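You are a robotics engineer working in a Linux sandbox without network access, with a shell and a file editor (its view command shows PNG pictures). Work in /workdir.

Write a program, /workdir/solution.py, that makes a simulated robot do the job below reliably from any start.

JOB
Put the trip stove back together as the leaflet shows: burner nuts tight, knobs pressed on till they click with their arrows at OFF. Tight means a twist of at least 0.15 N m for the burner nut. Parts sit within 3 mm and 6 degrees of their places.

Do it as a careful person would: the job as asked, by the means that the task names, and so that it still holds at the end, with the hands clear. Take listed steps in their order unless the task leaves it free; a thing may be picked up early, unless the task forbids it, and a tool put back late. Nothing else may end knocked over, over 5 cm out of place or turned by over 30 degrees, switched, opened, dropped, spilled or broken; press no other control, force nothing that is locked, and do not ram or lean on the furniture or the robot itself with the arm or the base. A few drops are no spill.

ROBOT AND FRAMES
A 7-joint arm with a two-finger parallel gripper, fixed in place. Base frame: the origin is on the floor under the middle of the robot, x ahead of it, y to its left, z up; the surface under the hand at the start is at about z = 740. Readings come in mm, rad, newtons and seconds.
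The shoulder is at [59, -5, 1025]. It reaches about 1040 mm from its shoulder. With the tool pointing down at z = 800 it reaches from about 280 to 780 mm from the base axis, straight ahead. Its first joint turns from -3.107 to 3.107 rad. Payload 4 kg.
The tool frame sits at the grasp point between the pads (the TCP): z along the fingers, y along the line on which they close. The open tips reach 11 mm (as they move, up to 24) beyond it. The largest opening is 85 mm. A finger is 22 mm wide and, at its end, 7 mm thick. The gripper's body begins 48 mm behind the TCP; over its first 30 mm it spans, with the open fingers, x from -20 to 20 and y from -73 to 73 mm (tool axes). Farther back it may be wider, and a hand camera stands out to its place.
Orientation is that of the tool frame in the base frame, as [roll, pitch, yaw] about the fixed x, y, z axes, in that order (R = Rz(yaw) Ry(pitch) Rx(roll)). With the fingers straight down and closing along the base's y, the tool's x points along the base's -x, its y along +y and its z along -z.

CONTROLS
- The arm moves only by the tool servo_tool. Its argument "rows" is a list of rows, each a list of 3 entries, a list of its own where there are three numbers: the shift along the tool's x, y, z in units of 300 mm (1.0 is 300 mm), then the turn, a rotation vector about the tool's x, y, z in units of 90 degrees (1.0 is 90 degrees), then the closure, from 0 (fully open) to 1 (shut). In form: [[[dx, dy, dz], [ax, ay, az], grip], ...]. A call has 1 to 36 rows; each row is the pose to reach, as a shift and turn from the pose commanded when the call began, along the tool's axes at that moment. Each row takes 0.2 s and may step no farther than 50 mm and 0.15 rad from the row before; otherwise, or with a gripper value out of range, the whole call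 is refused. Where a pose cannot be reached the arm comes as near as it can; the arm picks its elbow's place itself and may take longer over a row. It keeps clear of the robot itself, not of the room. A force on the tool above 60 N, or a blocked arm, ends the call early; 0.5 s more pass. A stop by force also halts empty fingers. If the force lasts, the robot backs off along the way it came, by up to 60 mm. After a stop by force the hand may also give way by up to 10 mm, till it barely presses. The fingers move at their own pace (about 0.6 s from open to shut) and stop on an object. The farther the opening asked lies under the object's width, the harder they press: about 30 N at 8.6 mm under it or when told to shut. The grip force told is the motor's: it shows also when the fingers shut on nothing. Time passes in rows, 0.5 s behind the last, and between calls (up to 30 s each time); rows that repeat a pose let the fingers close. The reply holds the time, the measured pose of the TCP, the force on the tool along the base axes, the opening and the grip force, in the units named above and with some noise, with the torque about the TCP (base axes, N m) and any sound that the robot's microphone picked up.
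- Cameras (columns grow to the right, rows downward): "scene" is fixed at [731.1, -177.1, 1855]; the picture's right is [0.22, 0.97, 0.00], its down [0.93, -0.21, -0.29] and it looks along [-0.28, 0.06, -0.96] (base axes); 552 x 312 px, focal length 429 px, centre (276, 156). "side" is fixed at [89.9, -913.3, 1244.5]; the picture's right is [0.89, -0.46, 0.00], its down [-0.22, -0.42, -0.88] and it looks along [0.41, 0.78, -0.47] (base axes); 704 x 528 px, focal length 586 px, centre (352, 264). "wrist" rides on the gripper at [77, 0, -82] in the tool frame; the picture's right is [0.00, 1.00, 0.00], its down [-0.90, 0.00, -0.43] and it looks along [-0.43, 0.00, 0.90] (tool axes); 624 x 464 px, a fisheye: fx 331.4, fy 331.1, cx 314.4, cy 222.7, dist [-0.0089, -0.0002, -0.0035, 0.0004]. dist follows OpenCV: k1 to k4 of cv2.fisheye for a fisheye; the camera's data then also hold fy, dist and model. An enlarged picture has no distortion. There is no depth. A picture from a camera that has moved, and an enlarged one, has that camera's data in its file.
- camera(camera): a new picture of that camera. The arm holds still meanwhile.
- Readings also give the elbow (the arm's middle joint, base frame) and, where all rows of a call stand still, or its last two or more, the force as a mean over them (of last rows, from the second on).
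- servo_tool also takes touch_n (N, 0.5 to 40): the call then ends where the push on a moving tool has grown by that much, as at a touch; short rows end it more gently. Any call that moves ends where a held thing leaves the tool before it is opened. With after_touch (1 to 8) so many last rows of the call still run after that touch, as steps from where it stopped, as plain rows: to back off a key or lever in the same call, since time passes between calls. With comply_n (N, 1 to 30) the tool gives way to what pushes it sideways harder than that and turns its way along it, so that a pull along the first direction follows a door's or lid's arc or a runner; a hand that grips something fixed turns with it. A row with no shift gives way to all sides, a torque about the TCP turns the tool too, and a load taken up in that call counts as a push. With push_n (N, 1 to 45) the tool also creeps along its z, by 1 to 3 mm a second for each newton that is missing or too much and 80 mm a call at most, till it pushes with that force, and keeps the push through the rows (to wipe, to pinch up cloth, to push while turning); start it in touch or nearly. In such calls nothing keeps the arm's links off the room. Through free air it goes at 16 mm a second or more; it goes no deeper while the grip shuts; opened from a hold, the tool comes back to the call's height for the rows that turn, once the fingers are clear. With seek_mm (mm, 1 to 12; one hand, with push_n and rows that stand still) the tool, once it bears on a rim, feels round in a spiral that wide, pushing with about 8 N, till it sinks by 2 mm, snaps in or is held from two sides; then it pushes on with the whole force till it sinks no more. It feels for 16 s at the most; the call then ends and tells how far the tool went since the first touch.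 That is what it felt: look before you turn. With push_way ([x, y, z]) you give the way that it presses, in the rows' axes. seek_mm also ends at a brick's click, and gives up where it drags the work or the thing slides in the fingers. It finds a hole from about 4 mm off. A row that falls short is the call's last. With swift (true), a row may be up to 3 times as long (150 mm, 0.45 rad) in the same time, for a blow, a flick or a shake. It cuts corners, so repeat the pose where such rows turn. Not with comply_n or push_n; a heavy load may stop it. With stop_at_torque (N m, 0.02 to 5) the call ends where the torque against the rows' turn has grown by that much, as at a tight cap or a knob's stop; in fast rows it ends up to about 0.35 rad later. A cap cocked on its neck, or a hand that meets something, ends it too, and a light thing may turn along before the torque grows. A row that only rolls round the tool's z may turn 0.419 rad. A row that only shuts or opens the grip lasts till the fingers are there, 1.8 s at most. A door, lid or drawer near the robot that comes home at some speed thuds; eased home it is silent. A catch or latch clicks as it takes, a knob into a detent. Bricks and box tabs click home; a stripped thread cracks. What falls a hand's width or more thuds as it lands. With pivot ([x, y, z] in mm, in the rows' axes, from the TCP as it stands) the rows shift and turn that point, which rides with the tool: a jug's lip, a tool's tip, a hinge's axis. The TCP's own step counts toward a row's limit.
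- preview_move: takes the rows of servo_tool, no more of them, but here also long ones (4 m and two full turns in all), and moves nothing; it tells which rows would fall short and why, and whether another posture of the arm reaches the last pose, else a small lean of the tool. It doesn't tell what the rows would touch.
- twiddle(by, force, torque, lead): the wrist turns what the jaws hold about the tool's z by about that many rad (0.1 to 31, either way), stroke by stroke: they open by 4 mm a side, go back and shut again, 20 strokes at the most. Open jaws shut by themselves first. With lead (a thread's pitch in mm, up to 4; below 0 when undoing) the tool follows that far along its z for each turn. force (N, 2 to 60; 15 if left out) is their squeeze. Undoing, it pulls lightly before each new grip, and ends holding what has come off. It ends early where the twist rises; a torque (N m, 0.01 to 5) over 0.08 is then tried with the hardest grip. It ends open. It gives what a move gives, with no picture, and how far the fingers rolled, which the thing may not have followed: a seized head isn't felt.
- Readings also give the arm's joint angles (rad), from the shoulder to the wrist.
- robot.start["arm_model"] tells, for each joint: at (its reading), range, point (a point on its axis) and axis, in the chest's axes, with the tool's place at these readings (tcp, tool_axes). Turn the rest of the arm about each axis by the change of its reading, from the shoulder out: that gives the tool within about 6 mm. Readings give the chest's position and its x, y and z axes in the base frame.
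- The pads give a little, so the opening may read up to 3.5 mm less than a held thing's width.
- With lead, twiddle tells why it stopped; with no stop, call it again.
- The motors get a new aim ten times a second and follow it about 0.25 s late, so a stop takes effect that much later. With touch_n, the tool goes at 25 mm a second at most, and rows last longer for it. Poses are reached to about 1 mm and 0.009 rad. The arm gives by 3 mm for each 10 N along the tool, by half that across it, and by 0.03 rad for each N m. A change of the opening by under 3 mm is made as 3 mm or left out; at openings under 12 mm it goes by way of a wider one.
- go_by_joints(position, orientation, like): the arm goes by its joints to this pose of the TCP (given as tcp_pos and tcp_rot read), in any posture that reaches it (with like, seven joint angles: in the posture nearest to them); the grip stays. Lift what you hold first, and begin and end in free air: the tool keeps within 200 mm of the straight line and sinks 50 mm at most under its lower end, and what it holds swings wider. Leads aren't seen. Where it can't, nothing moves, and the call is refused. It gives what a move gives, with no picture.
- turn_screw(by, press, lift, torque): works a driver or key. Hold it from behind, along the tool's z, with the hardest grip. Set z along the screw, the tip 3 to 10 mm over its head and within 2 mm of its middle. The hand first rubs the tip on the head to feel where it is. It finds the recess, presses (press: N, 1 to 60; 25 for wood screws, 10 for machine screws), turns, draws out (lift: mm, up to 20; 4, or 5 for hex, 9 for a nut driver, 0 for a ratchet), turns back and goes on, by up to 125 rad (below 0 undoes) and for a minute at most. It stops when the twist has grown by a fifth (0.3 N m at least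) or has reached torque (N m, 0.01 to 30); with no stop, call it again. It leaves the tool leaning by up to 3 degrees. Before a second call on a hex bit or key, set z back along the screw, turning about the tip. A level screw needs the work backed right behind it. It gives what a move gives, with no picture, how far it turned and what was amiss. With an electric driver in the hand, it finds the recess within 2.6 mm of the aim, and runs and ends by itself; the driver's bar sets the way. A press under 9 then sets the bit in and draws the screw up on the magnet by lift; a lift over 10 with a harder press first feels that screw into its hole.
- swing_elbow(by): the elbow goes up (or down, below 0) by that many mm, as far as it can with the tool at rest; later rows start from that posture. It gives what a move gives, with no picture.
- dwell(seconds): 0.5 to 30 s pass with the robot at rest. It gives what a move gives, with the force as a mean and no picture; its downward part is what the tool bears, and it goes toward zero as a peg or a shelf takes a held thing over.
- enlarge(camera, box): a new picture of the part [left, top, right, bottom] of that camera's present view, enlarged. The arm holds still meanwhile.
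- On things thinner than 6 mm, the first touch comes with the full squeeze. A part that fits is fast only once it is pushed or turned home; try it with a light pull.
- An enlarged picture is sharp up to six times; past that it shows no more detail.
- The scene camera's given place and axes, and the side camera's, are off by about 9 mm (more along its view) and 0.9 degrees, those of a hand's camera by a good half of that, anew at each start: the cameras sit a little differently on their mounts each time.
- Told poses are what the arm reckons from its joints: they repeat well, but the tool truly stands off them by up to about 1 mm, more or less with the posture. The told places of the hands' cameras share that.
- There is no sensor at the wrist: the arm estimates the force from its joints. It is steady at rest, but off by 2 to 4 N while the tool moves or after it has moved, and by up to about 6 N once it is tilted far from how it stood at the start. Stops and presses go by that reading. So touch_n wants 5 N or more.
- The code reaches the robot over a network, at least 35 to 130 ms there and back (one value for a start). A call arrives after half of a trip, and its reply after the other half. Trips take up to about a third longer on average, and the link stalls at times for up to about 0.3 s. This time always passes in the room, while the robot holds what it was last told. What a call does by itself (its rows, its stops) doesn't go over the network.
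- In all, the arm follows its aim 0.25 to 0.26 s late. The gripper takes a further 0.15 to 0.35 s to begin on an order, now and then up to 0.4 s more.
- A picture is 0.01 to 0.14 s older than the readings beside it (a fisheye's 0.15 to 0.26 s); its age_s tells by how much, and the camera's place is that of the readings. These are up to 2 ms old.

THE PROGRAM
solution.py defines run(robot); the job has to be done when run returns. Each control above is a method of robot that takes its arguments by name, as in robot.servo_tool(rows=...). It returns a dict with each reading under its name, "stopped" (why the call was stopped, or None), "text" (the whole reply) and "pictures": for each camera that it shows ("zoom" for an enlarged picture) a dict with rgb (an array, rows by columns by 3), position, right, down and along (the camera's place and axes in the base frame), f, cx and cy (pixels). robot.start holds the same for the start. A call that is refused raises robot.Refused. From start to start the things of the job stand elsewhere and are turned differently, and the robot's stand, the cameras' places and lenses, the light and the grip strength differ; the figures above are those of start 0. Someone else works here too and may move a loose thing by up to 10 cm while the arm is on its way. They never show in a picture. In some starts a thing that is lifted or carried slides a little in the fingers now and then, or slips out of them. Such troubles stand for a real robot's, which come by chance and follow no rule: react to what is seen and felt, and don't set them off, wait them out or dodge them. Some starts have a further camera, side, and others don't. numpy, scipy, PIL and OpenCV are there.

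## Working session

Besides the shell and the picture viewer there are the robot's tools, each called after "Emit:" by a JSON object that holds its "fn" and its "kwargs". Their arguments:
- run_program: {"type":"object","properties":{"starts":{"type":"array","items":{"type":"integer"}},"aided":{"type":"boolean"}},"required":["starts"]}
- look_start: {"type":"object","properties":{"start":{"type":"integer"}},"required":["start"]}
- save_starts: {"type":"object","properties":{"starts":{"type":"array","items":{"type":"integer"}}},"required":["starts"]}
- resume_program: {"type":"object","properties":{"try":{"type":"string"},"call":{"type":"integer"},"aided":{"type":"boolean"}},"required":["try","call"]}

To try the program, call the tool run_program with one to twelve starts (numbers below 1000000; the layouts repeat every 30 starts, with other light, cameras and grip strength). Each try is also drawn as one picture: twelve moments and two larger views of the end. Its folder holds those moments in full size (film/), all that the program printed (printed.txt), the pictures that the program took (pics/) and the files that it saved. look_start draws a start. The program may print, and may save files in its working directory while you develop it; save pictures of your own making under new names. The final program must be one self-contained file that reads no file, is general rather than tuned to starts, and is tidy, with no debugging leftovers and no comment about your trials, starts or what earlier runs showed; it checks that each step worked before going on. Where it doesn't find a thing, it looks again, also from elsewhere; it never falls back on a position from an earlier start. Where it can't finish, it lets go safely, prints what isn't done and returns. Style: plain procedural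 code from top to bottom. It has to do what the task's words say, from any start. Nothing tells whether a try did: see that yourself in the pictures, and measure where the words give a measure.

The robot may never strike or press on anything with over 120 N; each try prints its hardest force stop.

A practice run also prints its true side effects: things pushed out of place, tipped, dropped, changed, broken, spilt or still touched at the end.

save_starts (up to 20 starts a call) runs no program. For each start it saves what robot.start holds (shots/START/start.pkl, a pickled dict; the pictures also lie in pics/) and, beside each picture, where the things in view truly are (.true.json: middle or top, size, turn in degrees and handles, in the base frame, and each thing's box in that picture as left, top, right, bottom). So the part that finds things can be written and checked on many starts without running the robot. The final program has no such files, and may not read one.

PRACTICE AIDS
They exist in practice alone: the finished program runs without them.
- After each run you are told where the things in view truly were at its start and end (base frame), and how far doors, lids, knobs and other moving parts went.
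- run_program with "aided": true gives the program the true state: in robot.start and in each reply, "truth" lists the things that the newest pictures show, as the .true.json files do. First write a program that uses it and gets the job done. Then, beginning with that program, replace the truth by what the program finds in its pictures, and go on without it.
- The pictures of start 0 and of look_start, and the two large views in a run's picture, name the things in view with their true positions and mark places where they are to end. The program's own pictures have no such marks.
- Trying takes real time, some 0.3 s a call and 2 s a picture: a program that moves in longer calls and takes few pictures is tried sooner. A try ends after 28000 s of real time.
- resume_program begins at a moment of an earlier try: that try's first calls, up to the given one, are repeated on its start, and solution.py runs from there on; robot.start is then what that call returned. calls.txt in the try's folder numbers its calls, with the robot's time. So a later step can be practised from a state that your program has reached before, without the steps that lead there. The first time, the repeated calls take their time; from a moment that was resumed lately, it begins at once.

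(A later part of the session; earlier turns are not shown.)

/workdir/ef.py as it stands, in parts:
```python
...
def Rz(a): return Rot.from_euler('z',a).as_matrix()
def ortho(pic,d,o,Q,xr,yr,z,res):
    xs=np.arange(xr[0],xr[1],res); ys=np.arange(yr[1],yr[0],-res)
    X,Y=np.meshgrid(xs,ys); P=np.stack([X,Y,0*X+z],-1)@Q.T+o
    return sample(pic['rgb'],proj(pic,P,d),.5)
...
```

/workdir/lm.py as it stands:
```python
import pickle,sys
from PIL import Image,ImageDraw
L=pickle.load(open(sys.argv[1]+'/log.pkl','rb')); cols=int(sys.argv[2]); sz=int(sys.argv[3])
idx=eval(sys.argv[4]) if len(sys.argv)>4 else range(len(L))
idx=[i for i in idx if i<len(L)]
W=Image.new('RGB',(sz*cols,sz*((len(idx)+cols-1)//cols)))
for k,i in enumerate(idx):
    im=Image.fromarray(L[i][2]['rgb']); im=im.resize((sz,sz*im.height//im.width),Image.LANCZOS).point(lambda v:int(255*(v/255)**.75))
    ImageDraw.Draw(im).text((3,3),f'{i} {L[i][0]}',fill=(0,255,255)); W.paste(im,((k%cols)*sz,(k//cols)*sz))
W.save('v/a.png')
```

View /workdir/v/a.png

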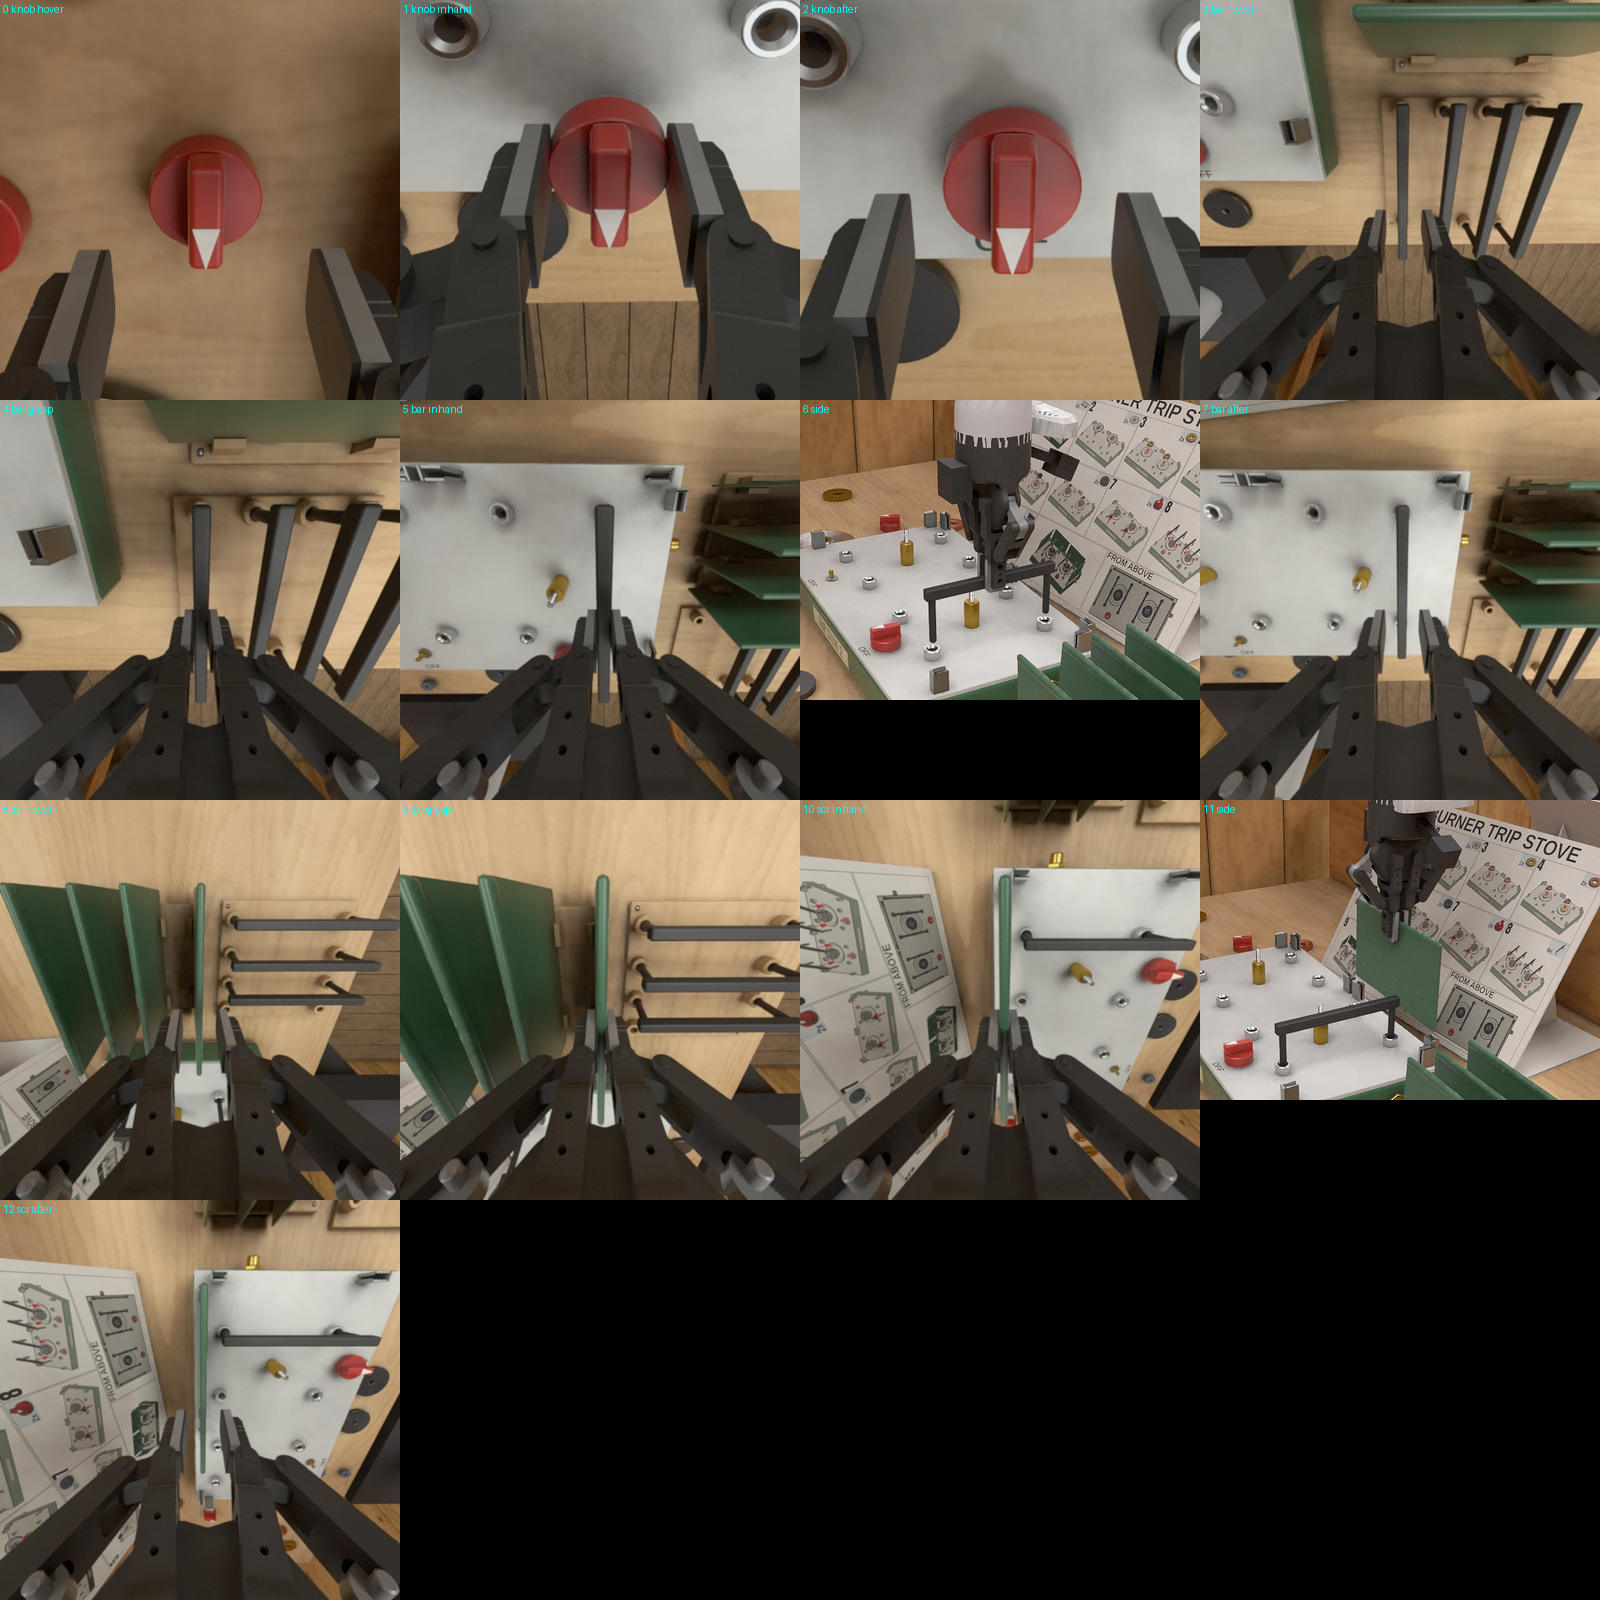

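View /workdir/runs/009_start0/film.png

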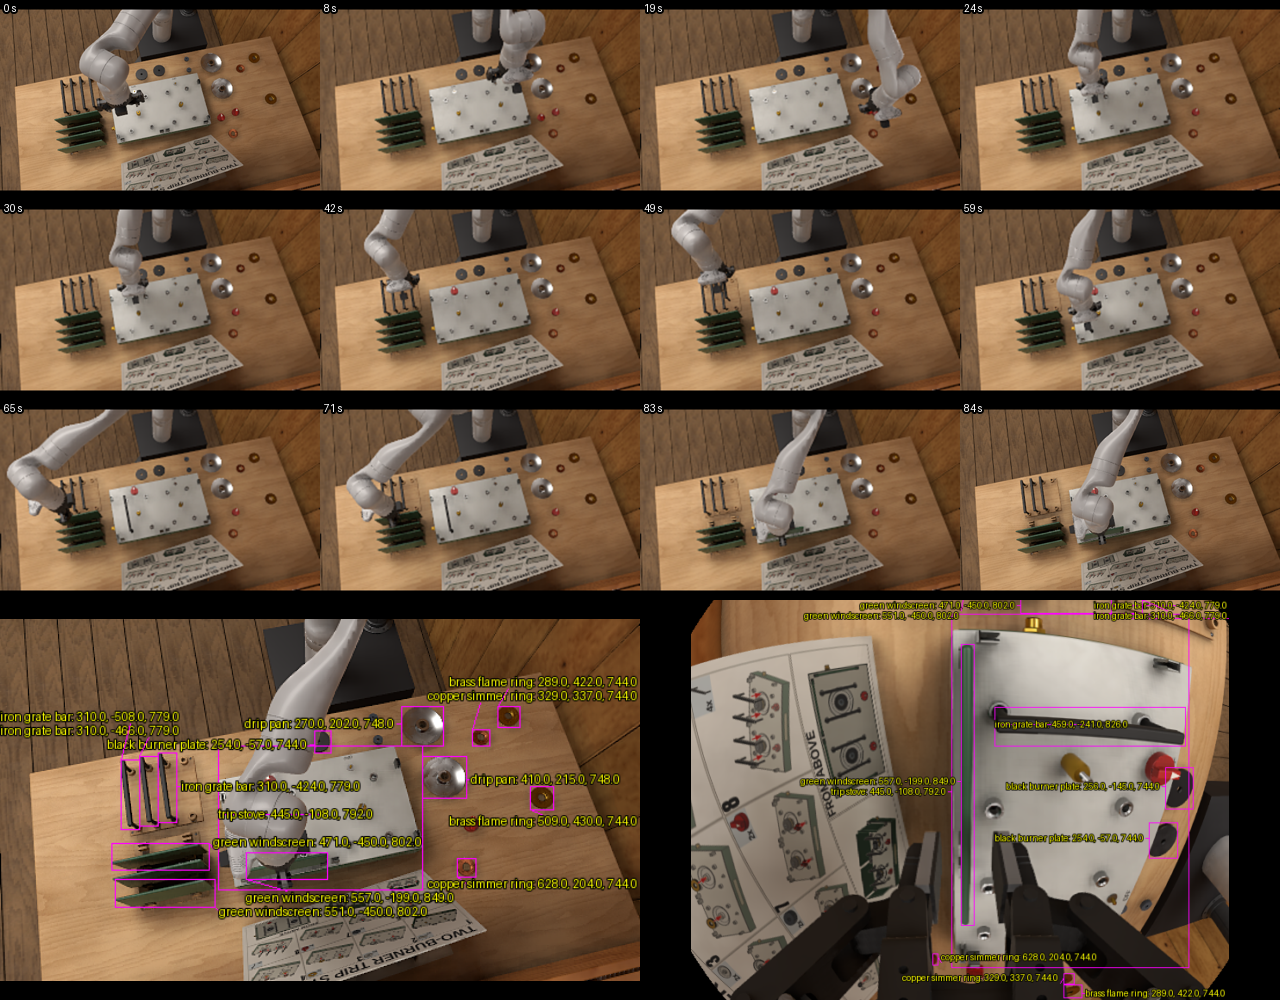

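```bash
cd /workdir
cat summ.py; python3 - <<'EOF'
import pickle,json,glob,numpy as np
np.set_printoptions(precision=2,suppress=True,linewidth=200)
s=pickle.load(open('shots/0/start.pkl','rb'))
print(s['arm_model']); 
print(json.load(open(glob.glob('shots/0/pics/*scene.true.json')[0])))
EOF
```

```text
import json,sys,glob,pickle,numpy as np
for s in range(30):
    seen={}
    for f in sorted(glob.glob(f'shots/{s}/pics/*.true.json')):
        d=json.load(open(f))
        for t in d['things']:
            seen[(t['name'],tuple(t['centre']))]=t
    st=pickle.load(open(f'shots/{s}/start.pkl','rb'))
    stove=[t for t in seen.values() if t['name']=='trip stove'][0]
    a=np.radians(stove['yaw']); R=np.array([[np.cos(a),np.sin(a)],[-np.sin(a),np.cos(a)]])
    c=np.array(stove['centre'][:2])
    print('==',s,'stove',stove['centre'],stove['yaw'],stove['size'],'tcp',st['tcp_pos'],st['tcp_rot'],list(st['pictures']),'chest',st['chest position'],'sh',st['arm_model']['point'][1], st['pictures']['scene']['rgb'].shape, st['pictures']['wrist']['rgb'].shape)
    out={}
    for k,t in sorted(seen.items()):
        if t['name']=='trip stove': continue
        p=R@(np.array(t['centre'][:2])-c)
        out.setdefault(t['name'].split()[-2]+' '+t['name'].split()[-1],[]).append((int(p[0]),int(p[1]))+((int(t['yaw']-stove['yaw']),) if 'bar' in t['name'] or 'wind' in t['name'] else ()))
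    print('   ',out)
{'at': [-0.14416, 0.46862, 0.60877, 1.26693, -0.26337, 1.4844, -2.4178], 'range': [[-3.05433, 3.05433], [-2.19911, 2.19911], [-3.05433, 3.05433], [0.03491, 2.53073], [-3.05433, 3.05433], [-2.04204, 2.04204], [-3.05433, 3.05433]], 'point': [[60.0, 0.0, -128.4], [59.2, -5.3, 0.0], [152.3, -25.3, 187.7], [250.3, -34.2, 373.8], [409.9, -167.0, 354.1], [489.1, -236.8, 344.9], [489.3, -236.5, 177.5]], 'axis': [[0.0, 0.0, 1.0], [0.1437, 0.9896, 0.0], [-0.4469, 0.0649, -0.8922], [0.6228, 0.7385, -0.2583], [-0.7464, 0.6598, 0.0865], [0.6624, 0.7492, 0.0011], [-0.0006, -0.0009, 1.0]], 'slides': [False, False, False, False, False, False, False], 'tcp': [489.4, -236.4, 35.4], 'tool_axes': [[-1.0, 0.0002, -0.0006], [0.0002, 1.0, 0.0009], [0.0006, 0.0009, -1.0]]}
{'time_s': 0.0, 'things': [{'name': 'trip stove', 'centre': [445.0, -108.0, 792.0], 'size': [436.0, 250.0, 104.0], 'yaw': -91.0, 'tilt': 0, 'foot_top_z': [740.0, 844.0], 'box': [192, 109, 364, 233]}, {'name': 'drip pan', 'centre': [270.0, 202.0, 748.0], 'size': [104.0, 104.0, 16.0], 'yaw': -94.0, 'tilt': 0, 'foot_top_z': [740.0, 756.0], 'box': [346, 75, 382, 109]}, {'name': 'brass flame ring', 'centre': [509.0, 430.0, 744.0], 'size': [54.0, 54.0, 8.0], 'yaw': -61.0, 'tilt': 0, 'foot_top_z': [740.0, 748.0], 'box': [457, 144, 477, 164]}, {'name': 'copper simmer ring', 'centre': [329.0, 337.0, 744.0], 'size': [42.0, 42.0, 8.0], 'yaw': 71.0, 'tilt': 0, 'foot_top_z': [740.0, 748.0], 'box': [407, 95, 422, 109]}, {'name': 'copper simmer ring', 'centre': [628.0, 204.0, 744.0], 'size': [42.0, 42.0, 8.0], 'yaw': -11.0, 'tilt': 0, 'foot_top_z': [740.0, 748.0], 'box': [394, 206, 410, 222]}, {'name': 'black burner plate', 'centre': [254.0, -57.0, 744.0], 'size': [58.0, 57.0, 8.0], 'yaw': -88.0, 'tilt': 0, 'foot_top_z':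 [740.0, 748.0], 'box': [264, 96, 285, 115]}, {'name': 'brass flame ring', 'centre': [289.0, 422.0, 744.0], 'size': [54.0, 54.0, 8.0], 'yaw': -12.0, 'tilt': 0, 'foot_top_z': [740.0, 748.0], 'box': [429, 75, 448, 93]}, {'name': 'black burner plate', 'centre': [256.0, -145.0, 744.0], 'size': [58.0, 57.0, 8.0], 'yaw': 19.0, 'tilt': 0, 'foot_top_z': [740.0, 748.0], 'box': [234, 102, 255, 122]}, {'name': 'drip pan', 'centre': [410.0, 215.0, 748.0], 'size': [104.0, 104.0, 16.0], 'yaw': -163.0, 'tilt': 0, 'foot_top_z': [740.0, 756.0], 'box': [364, 118, 402, 154]}, {'name': 'iron grate bar', 'centre': [310.0, -382.0, 779.0], 'size': [10.0, 156.0, 63.0], 'yaw': -90.0, 'tilt': 0, 'foot_top_z': [748.0, 811.0], 'box': [152, 117, 167, 171]}, {'name': 'iron grate bar', 'centre': [310.0, -424.0, 779.0], 'size': [10.0, 156.0, 63.0], 'yaw': -90.0, 'tilt': 0, 'foot_top_z': [748.0, 811.0], 'box': [136, 115, 152, 175]}, {'name': 'green windscreen', 'centre': [471.0, -450.0, 802.0], 'size': [180.0, 6.0, 108.0], 'yaw': -90.0, 'tilt': 2, 'foot_top_z': [748.0, 856.0], 'box': [96, 193, 180, 216]}, {'name': 'green windscreen', 'centre': [425.0, -450.0, 802.0], 'size': [180.0, 6.0, 108.0], 'yaw': -90.0, 'tilt': 2, 'foot_top_z': [748.0, 856.0], 'box': [94, 174, 177, 200]}, {'name': 'iron grate bar', 'centre': [310.0, -466.0, 779.0], 'size': [10.0, 156.0, 63.0], 'yaw': -90.0, 'tilt': 0, 'foot_top_z': [748.0, 811.0], 'box': [120, 118, 136, 178]}, {'name': 'iron grate bar', 'centre': [310.0, -508.0, 779.0], 'size': [10.0, 156.0, 63.0], 'yaw': -90.0, 'tilt': 0, 'foot_top_z': [748.0, 811.0], 'box': [104, 121, 120, 181]}, {'name': 'green windscreen', 'centre': [551.0, -450.0, 802.0], 'size': [180.0, 6.0, 108.0], 'yaw': -90.0, 'tilt': 2, 'foot_top_z': [748.0, 856.0], 'box': [99, 224, 185, 248]}]}
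```

```bash
cd /workdir && cat > tr.py <<'EOF'
import json,glob,pickle,numpy as np
def truth(n):
    out=[]
    for f in sorted(glob.glob(f'shots/{n%30}/pics/*.true.json')):
        d=json.load(open(f)); d=d if isinstance(d,list) else d.get('things',d)
        for t in d:
            m=np.array(t.get('middle',t.get('top')),float)
            if not any(o['name']==t['name'] and np.linalg.norm(o['m']-m)<5 for o in out): out.append(dict(t,m=m))
    return out
def start(n): return pickle.load(open(f'shots/{n}/start.pkl','rb'))
EOF
head -c 900 shots/0/pics/*scene.true.json; ls shots/0/pics
```

```text
{"time_s": 0.0, "things": [{"name": "trip stove", "centre": [445.0, -108.0, 792.0], "size": [436.0, 250.0, 104.0], "yaw": -91.0, "tilt": 0, "foot_top_z": [740.0, 844.0], "box": [192, 109, 364, 233]}, {"name": "drip pan", "centre": [270.0, 202.0, 748.0], "size": [104.0, 104.0, 16.0], "yaw": -94.0, "tilt": 0, "foot_top_z": [740.0, 756.0], "box": [346, 75, 382, 109]}, {"name": "brass flame ring", "centre": [509.0, 430.0, 744.0], "size": [54.0, 54.0, 8.0], "yaw": -61.0, "tilt": 0, "foot_top_z": [740.0, 748.0], "box": [457, 144, 477, 164]}, {"name": "copper simmer ring", "centre": [329.0, 337.0, 744.0], "size": [42.0, 42.0, 8.0], "yaw": 71.0, "tilt": 0, "foot_top_z": [740.0, 748.0], "box": [407, 95, 422, 109]}, {"name": "copper simmer ring", "centre": [628.0, 204.0, 744.0], "size": [42.0, 42.0, 8.0], "yaw": -11.0, "tilt": 0, "foot_top_z": [740.0, 748.0], "box": [394, 206, 410, 222]}, {"name":000_scene.json
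000_scene.png
000_scene.true.json
000_side.json
000_side.png
000_side.true.json
000_wrist.json
000_wrist.png
000_wrist.true.json
```

```bash
cd /workdir && cat > tr.py <<'EOF'
import json,glob,pickle,numpy as np
def truth(n):
    out=[]
    for f in sorted(glob.glob(f'shots/{n%30}/pics/*.true.json')):
        for t in json.load(open(f))['things']:
            if not any(o['name']==t['name'] and o['centre']==t['centre'] for o in out): out.append(t)
    return out
def start(n): return pickle.load(open(f'shots/{n}/start.pkl','rb'))
def stove(n):
    t=[t for t in truth(n) if t['name']=='trip stove'][0]; a=np.radians(t['yaw'])
    return np.array([t['centre'][0]-8*np.cos(a),t['centre'][1]-8*np.sin(a),t['foot_top_z'][0]+55]),a
EOF
python3 - <<'EOF'
from tr import *
from ef import *
ims=[]
for n in range(30):
    c,a=stove(n); s=start(n); T=truth(n)
    r=lambda k:[int(np.hypot(t['centre'][0]-60,t['centre'][1])) for t in T if k in t['name']]
    print(n,c,round(np.degrees(a)),s['tcp_pos'],'side' in s['pictures'],'scr',r('wind'),'bar',r('bar'),'plate',r('plate'),'max',max(r('ring')+r('pan')), 'scene',s['pictures']['scene']['position'])
    im=ortho(s['pictures']['scene'],np.zeros(6),np.r_[c[:2],0],Rz(a),(-640,520),(-320,440),745,3.6)
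    cv2.putText(im,str(n),(3,15),0,.5,(0,255,255)); ims.append(im)
cv2.imwrite('v/a.png',np.vstack([np.hstack(ims[i:i+5]) for i in range(0,30,5)])[...,::-1])
EOF
```

```text
0 [ 445.14 -100.    795.  ] -91 [489.4, -236.3, 1060.2] True scr [609, 579, 666] bar [456, 492, 528, 566] plate [202, 243] max 621 scene [ 731.1 -177.1 1855. ]
1 [502.42  -7.01 795.  ] -93 [419.6, 187.7, 1074.3] True scr [578, 542, 644] bar [411, 441, 473, 506] plate [274, 221] max 681 scene [ 232.2 -217.1 1835.7]
2 [438.25 354.56 795.  ] -44 [223.7, 302.5, 1103.4] True scr [638, 600, 705] bar [468, 494, 524, 555] plate [312, 385] max 812 scene [  12.3   91.9 2164. ]
3 [524.56 -90.02 795.  ] -94 [423.3, 178.9, 1025.6] True scr [644, 612, 703] bar [485, 519, 554, 589] plate [394, 294] max 698 scene [ 218.6 -245.8 1847.9]
4 [ 483.28 -144.    795.  ] -92 [345.6, -303.0, 1026.0] True scr [647, 619, 700] bar [499, 535, 573, 611] plate [255, 387] max 621 scene [ -48.4  -32.6 2209.8]
5 [ 464.14 -146.    795.  ] -91 [448.7, -120.6, 1063.1] True scr [647, 619, 700] bar [499, 535, 573, 611] plate [392, 240] max 599 scene [ 597.2 -180.  2266.8]
6 [527.14 -57.   795.  ] -91 [454.4, 71.5, 1029.9] True scr [610, 576, 672] bar [447, 479, 512, 547] plate [285, 335] max 708 scene [ 651.8   99.9 1870.1]
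7 [491.86 -10.   795.  ] -89 [476.5, 261.6, 1021.8] True scr [578, 542, 644] bar [411, 441, 473, 506] plate [237, 299] max 738 scene [ 904.5  199.7 2178.5]
8 [505.56 -98.02 795.  ] -94 [443.7, 0.4, 1086.9] True scr [644, 612, 703] bar [485, 519, 554, 589] plate [236, 336] max 677 scene [ 775.9  113.2 1851.9]
9 [482.42 -83.01 795.  ] -93 [523.2, -164.8, 1014.5] True scr [609, 579, 666] bar [456, 492, 528, 566] plate [351, 222] max 607 scene [ 132.9  -20.8 1864.6]
10 [348.25 451.56 795.  ] -44 [244.5, 413.7, 1062.3] True scr [588, 546, 660] bar [413, 434, 457, 484] plate [323, 308] max 760 scene [  61.   123.  2221.8]
11 [ 491.58 -139.01  795.  ] -87 [459.6, -207.6, 1059.1] True scr [680, 649, 736] bar [525, 560, 596, 633] plate [279, 418] max 652 scene [ -24.9   36.2 2211.7]
12 [510.87 291.14 795.  ] -40 [459.9, -12.5, 1107.0] True scr [698, 665, 761] bar [535, 566, 599, 632] plate [390, 440] max 770 scene [ 128.1  169.  1872.1]
13 [436.28  40.   795.  ] -92 [545.9, 59.5, 1021.3] True scr [508, 472, 575] bar [341, 370, 402, 436] plate [184, 203] max 718 scene [ 110.8  291.2 1865.5]
14 [ 546. -154.  795.] -90 [441.7, 127.9, 1094.2] True scr [680, 649, 736] bar [525, 560, 596, 633] plate [297, 359] max 682 scene [ 195.4 -193.3 1931.3]
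15 [458.96 315.25 795.  ] -41 [418.1, 191.3, 1090.4] True scr [667, 631, 731] bar [500, 530, 560, 593] plate [370, 296] max 800 scene [ 446.7  493.1 1880.9]
16 [ 506.58 -156.01  795.  ] -87 [485.7, -88.8, 1046.2] True scr [680, 649, 736] bar [525, 560, 596, 633] plate [362, 271] max 721 scene [ 432.1 -206.  2232.4]
17 [ 540.72 -113.    795.  ] -88 [422.3, 2.4, 1079.7] True scr [680, 647, 742] bar [518, 549, 582, 616] plate [329, 413] max 692 scene [ 244.4  -11.3 1915.7]
18 [524.14 -83.   795.  ] -91 [430.7, 305.6, 1008.6] True scr [644, 612, 703] bar [485, 519, 554, 589] plate [256, 347] max 661 scene [ 208.1 -179.6 1851.4]
19 [505.3    3.97 795.  ] -85 [429.9, -332.1, 1066.6] True scr [578, 542, 644] bar [411, 441, 473, 506] plate [264, 246] max 760 scene [ 190.6  294.5 1850.6]
20 [ 523.44 -106.02  795.  ] -86 [435.3, 147.7, 1071.7] True scr [644, 612, 703] bar [485, 519, 554, 589] plate [289, 329] max 645 scene [ 877.1 -107.5 2210.8]
21 [470.54 254.85 795.  ] -47 [369.9, 271.5, 1067.4] True scr [698, 665, 761] bar [535, 566, 599, 633] plate [296, 424] max 772 scene [ 386.8  248.  1914.6]
22 [463.15 314.46 795.  ] -43 [129.2, 441.4, 1050.3] True scr [667, 631, 731] bar [500, 530, 560, 593] plate [324, 370] max 747 scene [ 139.3  175.4 1875.5]
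23 [448.34 402.66 795.  ] -45 [224.1, 412.5, 1078.8] True scr [680, 641, 748] bar [508, 533, 559, 589] plate [376, 391] max 826 scene [ 633.3  361.8 1870.1]
24 [565.28  -3.   795.  ] -92 [361.2, 285.1, 1079.9] True scr [619, 582, 686] bar [449, 476, 506, 537] plate [301, 363] max 739 scene [ 238.8 -141.2 1870.9]
25 [522.14 -63.   795.  ] -91 [468.6, -216.8, 1051.4] True scr [610, 576, 672] bar [447, 479, 512, 547] plate [338, 255] max 726 scene [  98.9   81.9 2214.5]
26 [ 511.3  -152.03  795.  ] -85 [507.4, -24.4, 1014.8] True scr [680, 649, 736] bar [525, 560, 596, 633] plate [414, 326] max 726 scene [ 603.5  -78.1 1935.1]
27 [504.86  -3.   795.  ] -89 [391.9, 156.3, 1110.9] True scr [578, 542, 644] bar [411, 441, 473, 506] plate [292, 232] max 704 scene [ 593.1  -75.4 1913.3]
28 [386.54 369.85 795.  ] -47 [317.7, 332.2, 1028.2] True scr [611, 572, 682] bar [438, 463, 489, 518] plate [309, 314] max 774 scene [ 204.5  377.1 2276.7]
29 [ 447.14 -106.    795.  ] -91 [459.9, -10.2, 1100.9] True scr [609, 579, 666] bar [456, 492, 528, 566] plate [202, 307] max 699 scene [ 592.9 -178.6 2244.4]
```

View /workdir/v/a.png

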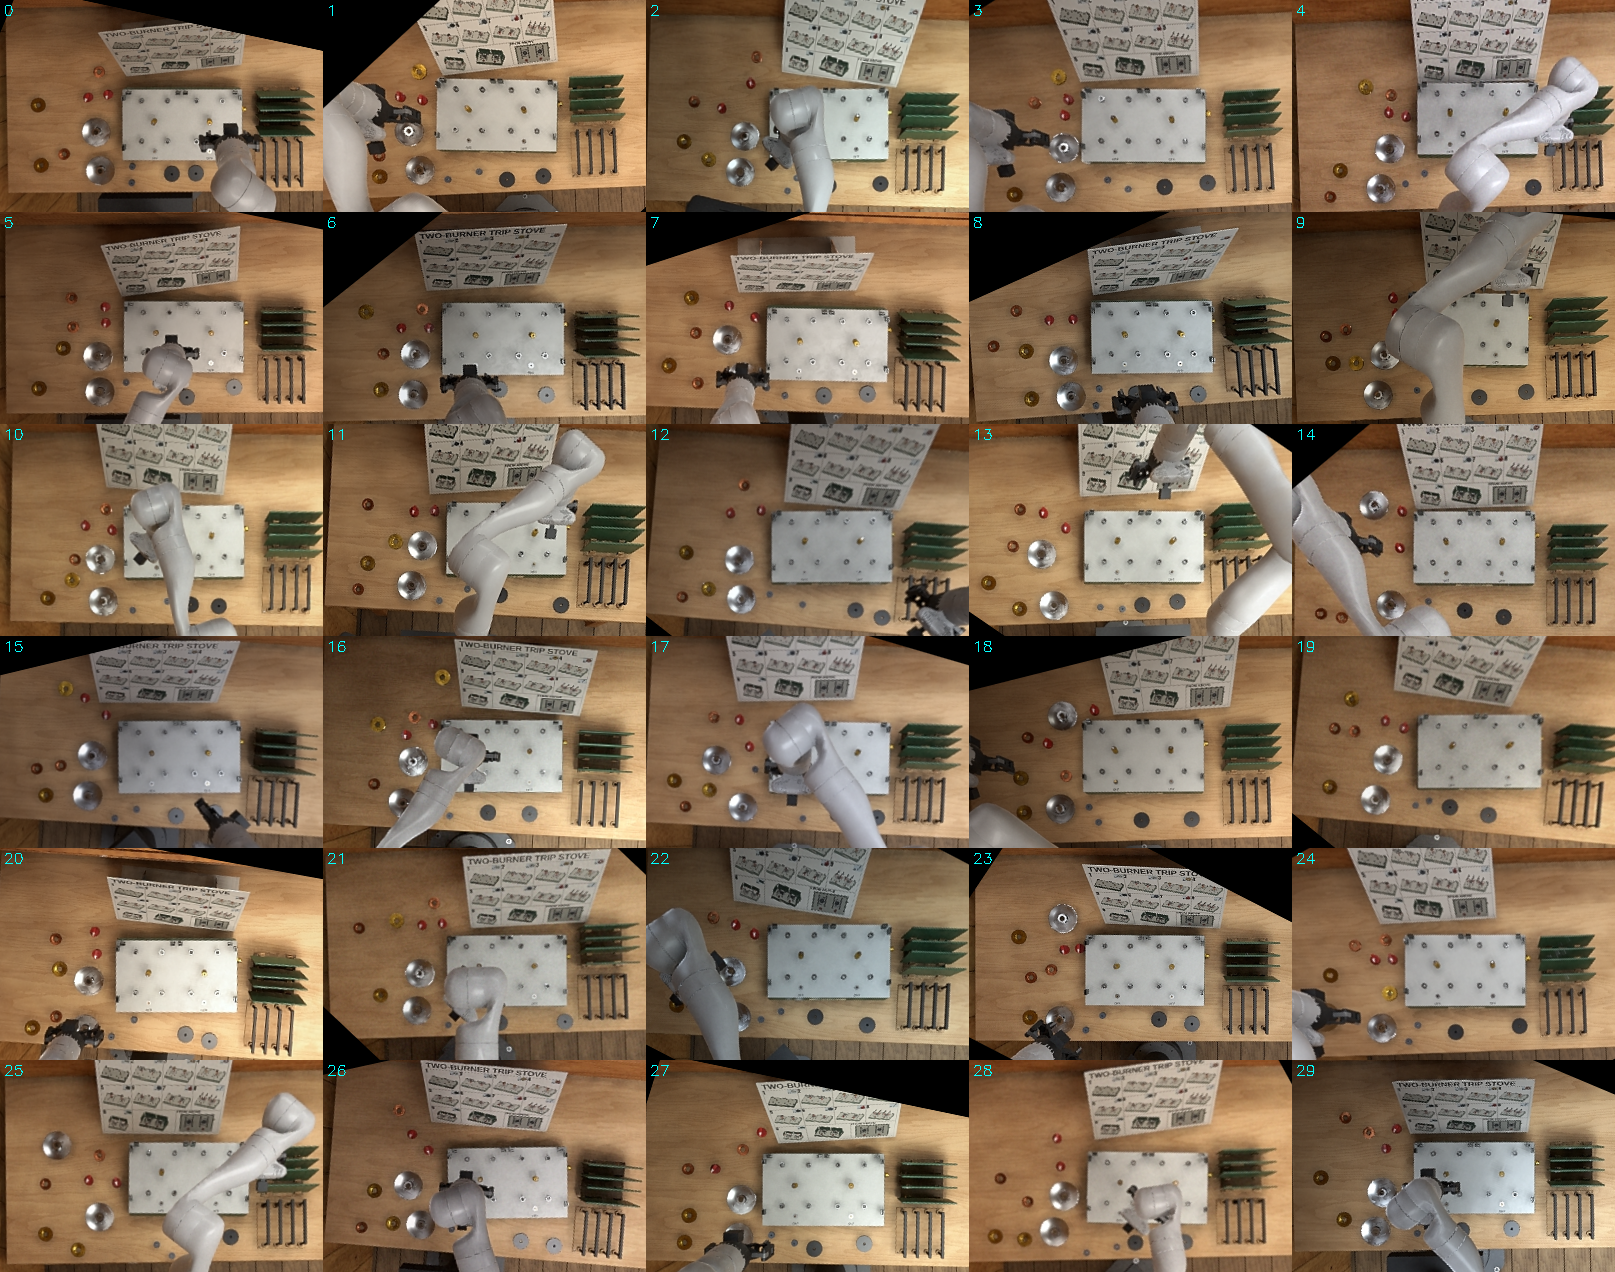

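```bash
cd /workdir && python3 lm.py runs/007_start0 5 380
```

```text
(no output)
```

View /workdir/v/a.png

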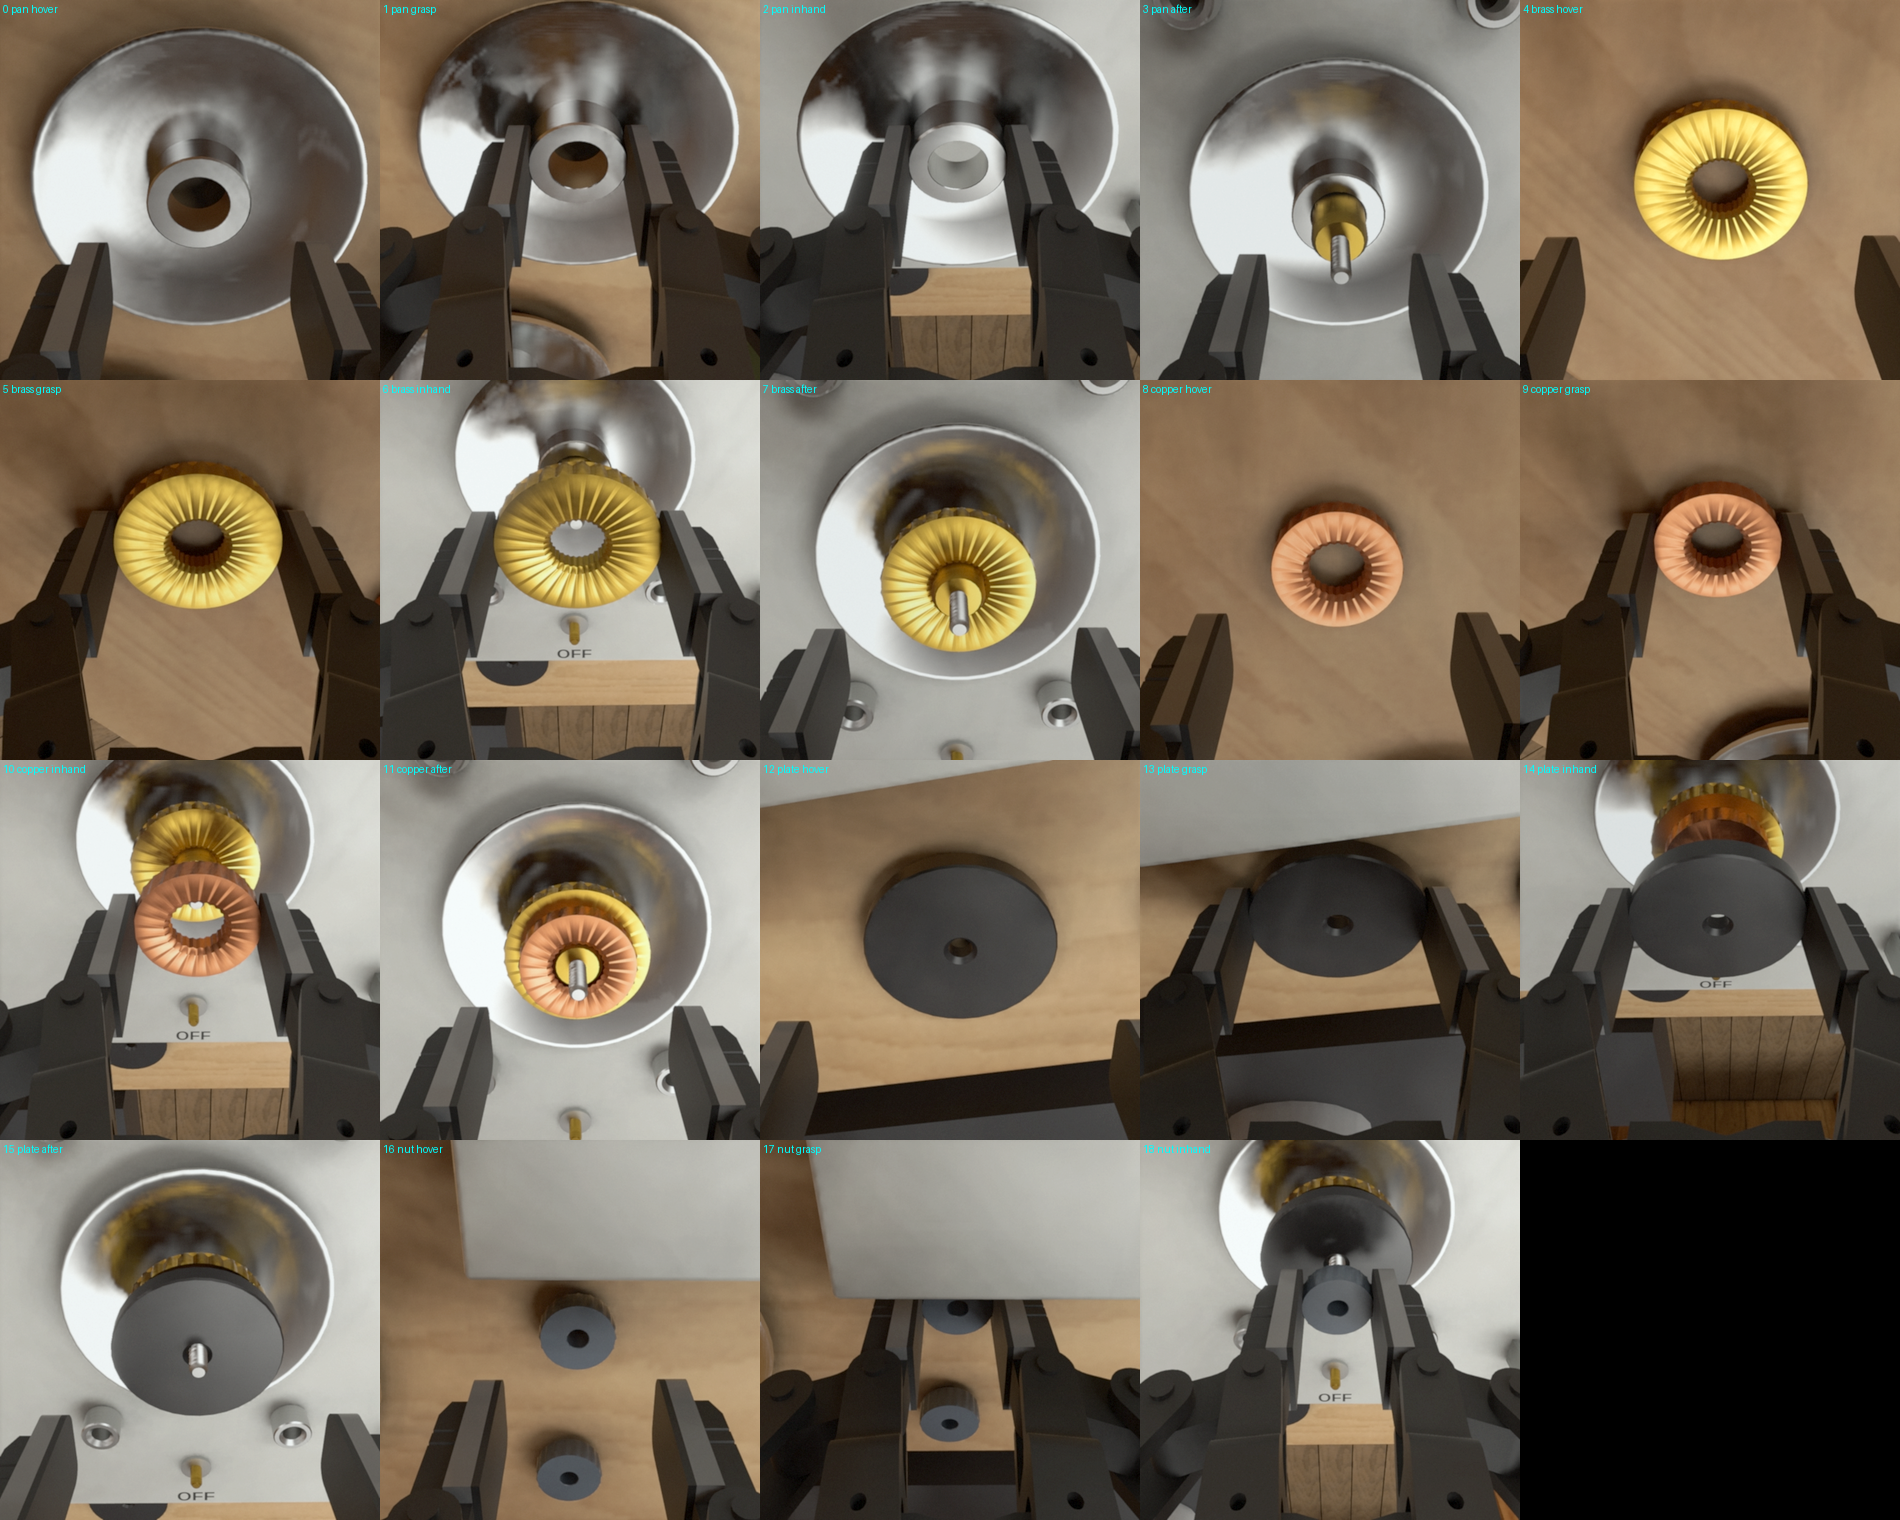

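```bash
cd /workdir && df -h . | tail -1; ls runs/009_start0/pics | head -8; cat runs/009_start0/pics/$(ls runs/009_start0/pics | grep json | sed -n 5p); echo; python3 -c "
import pickle
s=pickle.load(open('shots/0/start.pkl','rb')); print({k:v for k,v in s['pictures']['wrist'].items() if k!='rgb'}); print(s.keys())
L=pickle.load(open('runs/009_start0/log.pkl','rb')); print({k:v for k,v in L[0][2].items() if k!='rgb'}); print(L[0][1])
for t,r,z in L:
    if r: print(t,r['joint angles'],r['elbow'])
"; head -12 runs/009_start0/calls.txt
```

```text
/dev/vda        252G  1.7G   80G   3% /
000_scene.json
000_scene.png
000_side.json
000_side.png
000_wrist.json
000_wrist.png
005_zoom.json
005_zoom.png
{"position": [432.4, -194.3, 919.4], "right": [-0.0109, -0.9999, -0.0008], "down": [-0.9031, 0.0095, 0.4293], "along": [-0.4293, 0.0054, -0.9032], "f": 706.5, "cx": 312.9, "cy": 90.9, "age_s": 0.247}
{'position': array([ 412.7, -236.5, 1141. ]), 'right': array([-2.e-04,  1.e+00,  8.e-04]), 'down': array([ 9.021e-01, -1.000e-04,  4.314e-01]), 'along': array([ 4.314e-01,  9.000e-04, -9.021e-01]), 'f': 331.4, 'cx': 314.4, 'cy': 222.7, 'fy': 331.1, 'dist': array([-0.0089, -0.0002, -0.0035,  0.0004]), 'model': 'fisheye', 'age_s': 0.225}
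dict_keys(['stopped', 'text', 't', 'tcp_pos', 'tcp_rot', 'ft_force', 'moment', 'grip_width', 'grip_force', 'joint angles', 'elbow', 'chest position', 'chest axes', 'pictures', 'arm_model'])
{'position': array([622.5, 170.8, 891.8]), 'right': array([-0.011 , -0.9999,  0.0033]), 'down': array([-0.9036,  0.0113,  0.4282]), 'along': array([-0.4283,  0.0016, -0.9037]), 'f': 855.3, 'cx': 313.2, 'cy': 259.3, 'age_s': 0.241}
{'stopped': None, 'text': "t: 10.9\ntcp_pos: [545.6, 171.5, 810.8]\ntcp_rot: [3.138, -0.002, -0.012]\nft_force: [2.1, 0.3, 0.5]\nmoment: [-0.1, 0.28, 0.02]\ngrip_width: 46.0\ngrip_force: 0.0\njoint angles: [0.26, 0.75, -0.129, 1.573, 0.126, 0.826, -0.452]\nelbow: [338.2, 68.0, 1333.0]\njoints allow a turn about the tool's z of: [3.491, -4.189]\nchest position: [0.1, -0.1, 1024.9]\nchest axes: [[1.0, 0.0, 0.0], [0.0, 1.0, 0.0], [0.0, 0.0, 1.0]]", 't': 10.9, 'tcp_pos': [545.6, 171.5, 810.8], 'tcp_rot': [3.138, -0.002, -0.012], 'ft_force': [2.1, 0.3, 0.5], 'moment': [-0.1, 0.28, 0.02], 'grip_width': 46.0, 'grip_force': 0.0, 'joint angles': [0.26, 0.75, -0.129, 1.573, 0.126, 0.826, -0.452], 'elbow': [338.2, 68.0, 1333.0], "joints allow a turn about the tool's z of": [3.491, -4.189], 'chest position': [0.1, -0.1, 1024.9], 'chest axes': [[1.0, 0.0, 0.0], [0.0, 1.0, 0.0], [0.0, 0.0, 1.0]], 'truth': [{'name': 'trip stove', 'centre': [445.0, -108.0, 792.0], 'size': [436.0, 250.0, 104.0], 'yaw': -91.0, 'tilt': 0, 'foot_top_z': [740.0, 844.0]}, {'name': 'drip pan', 'centre': [270.0, 202.0, 748.0], 'size': [104.0, 104.0, 16.0], 'yaw': -94.0, 'tilt': 0, 'foot_top_z': [740.0, 756.0]}, {'name': 'brass flame ring', 'centre': [509.0, 430.0, 744.0], 'size': [54.0, 54.0, 8.0], 'yaw': -61.0, 'tilt': 0, 'foot_top_z': [740.0, 748.0]}, {'name': 'copper simmer ring', 'centre': [329.0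, 337.0, 744.0], 'size': [42.0, 42.0, 8.0], 'yaw': 71.0, 'tilt': 0, 'foot_top_z': [740.0, 748.0]}, {'name': 'copper simmer ring', 'centre': [628.0, 204.0, 744.0], 'size': [42.0, 42.0, 8.0], 'yaw': -11.0, 'tilt': 0, 'foot_top_z': [740.0, 748.0]}, {'name': 'black burner plate', 'centre': [254.0, -57.0, 744.0], 'size': [58.0, 57.0, 8.0], 'yaw': -88.0, 'tilt': 0, 'foot_top_z': [740.0, 748.0]}, {'name': 'brass flame ring', 'centre': [289.0, 422.0, 744.0], 'size': [54.0, 54.0, 8.0], 'yaw': -12.0, 'tilt': 0, 'foot_top_z': [740.0, 748.0]}, {'name': 'black burner plate', 'centre': [256.0, -145.0, 744.0], 'size': [58.0, 57.0, 8.0], 'yaw': 19.0, 'tilt': 0, 'foot_top_z': [740.0, 748.0]}, {'name': 'drip pan', 'centre': [410.0, 215.0, 748.0], 'size': [104.0, 104.0, 16.0], 'yaw': -163.0, 'tilt': 0, 'foot_top_z': [740.0, 756.0]}, {'name': 'iron grate bar', 'centre': [310.0, -382.0, 779.0], 'size': [10.0, 156.0, 63.0], 'yaw': -90.0, 'tilt': 0, 'foot_top_z': [748.0, 811.0]}, {'name': 'iron grate bar', 'centre': [310.0, -424.0, 779.0], 'size': [10.0, 156.0, 63.0], 'yaw': -90.0, 'tilt': 0, 'foot_top_z': [748.0, 811.0]}, {'name': 'green windscreen', 'centre': [471.0, -450.0, 802.0], 'size': [180.0, 6.0, 108.0], 'yaw': -90.0, 'tilt': 2, 'foot_top_z': [748.0, 856.0]}, {'name': 'green windscreen', 'centre': [425.0, -450.0, 802.0], 'size': [180.0, 6.0, 108.0], 'yaw': -90.0, 'tilt': 2, 'foot_top_z': [748.0, 856.0]}, {'name': 'iron grate bar', 'centre': [310.0, -466.0, 779.0], 'size': [10.0, 156.0, 63.0], 'yaw': -90.0, 'tilt': 0, 'foot_top_z': [748.0, 811.0]}, {'name': 'iron grate bar', 'centre': [310.0, -508.0, 779.0], 'size': [10.0, 156.0, 63.0], 'yaw': -90.0, 'tilt': 0, 'foot_top_z': [748.0, 811.0]}, {'name': 'green windscreen', 'centre': [551.0, -450.0, 802.0], 'size': [180.0, 6.0, 108.0], 'yaw':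 -90.0, 'tilt': 2, 'foot_top_z': [748.0, 856.0]}]}
knob hover [0.26, 0.75, -0.129, 1.573, 0.126, 0.826, -0.452] [338.2, 68.0, 1333.0]
knob inhand [-0.635, 0.433, -0.066, 2.108, 0.047, 0.602, 0.524] [199.2, -109.2, 1406.9]
knob after [-0.637, 0.415, -0.068, 2.1, 0.045, 0.627, 0.527] [192.9, -105.0, 1410.2]
bar hover [-0.986, 0.552, 0.01, 1.742, -0.007, 0.848, 0.998] [177.0, -187.0, 1383.1]
bar grasp [-0.988, 0.628, 0.009, 1.787, -0.007, 0.726, 0.998] [192.1, -209.0, 1364.9]
bar inhand [-0.569, 0.539, -0.037, 1.679, 0.024, 0.927, 0.522] [238.9, -121.1, 1386.1]
bar after [-0.565, 0.499, -0.035, 1.641, 0.021, 1.0, 0.517] [226.9, -111.7, 1394.1]
scr hover [-0.707, 0.77, 0.36, 1.218, -0.262, 1.199, -0.499] [280.0, -195.8, 1325.0]
scr grasp [-0.712, 0.817, 0.347, 1.281, -0.281, 1.089, -0.482] [290.0, -206.0, 1311.0]
scr inhand [-0.187, 0.637, 0.346, 1.353, -0.22, 1.192, -1.021] [307.1, -51.9, 1362.0]
scr after [-0.183, 0.621, 0.351, 1.33, -0.215, 1.229, -1.026] [302.1, -51.1, 1365.0]
1 7.7 s go_by_joints
2 9.7 s servo_tool
3 10.9 s servo_tool
4 10.9 s enlarge
5 11.7 s servo_tool
6 12.5 s servo_tool
7 13.3 s servo_tool
8 14.1 s servo_tool
9 15.7 s servo_tool
10 17.3 s servo_tool
11 18.9 s servo_tool
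12 22.4 s servo_tool
```

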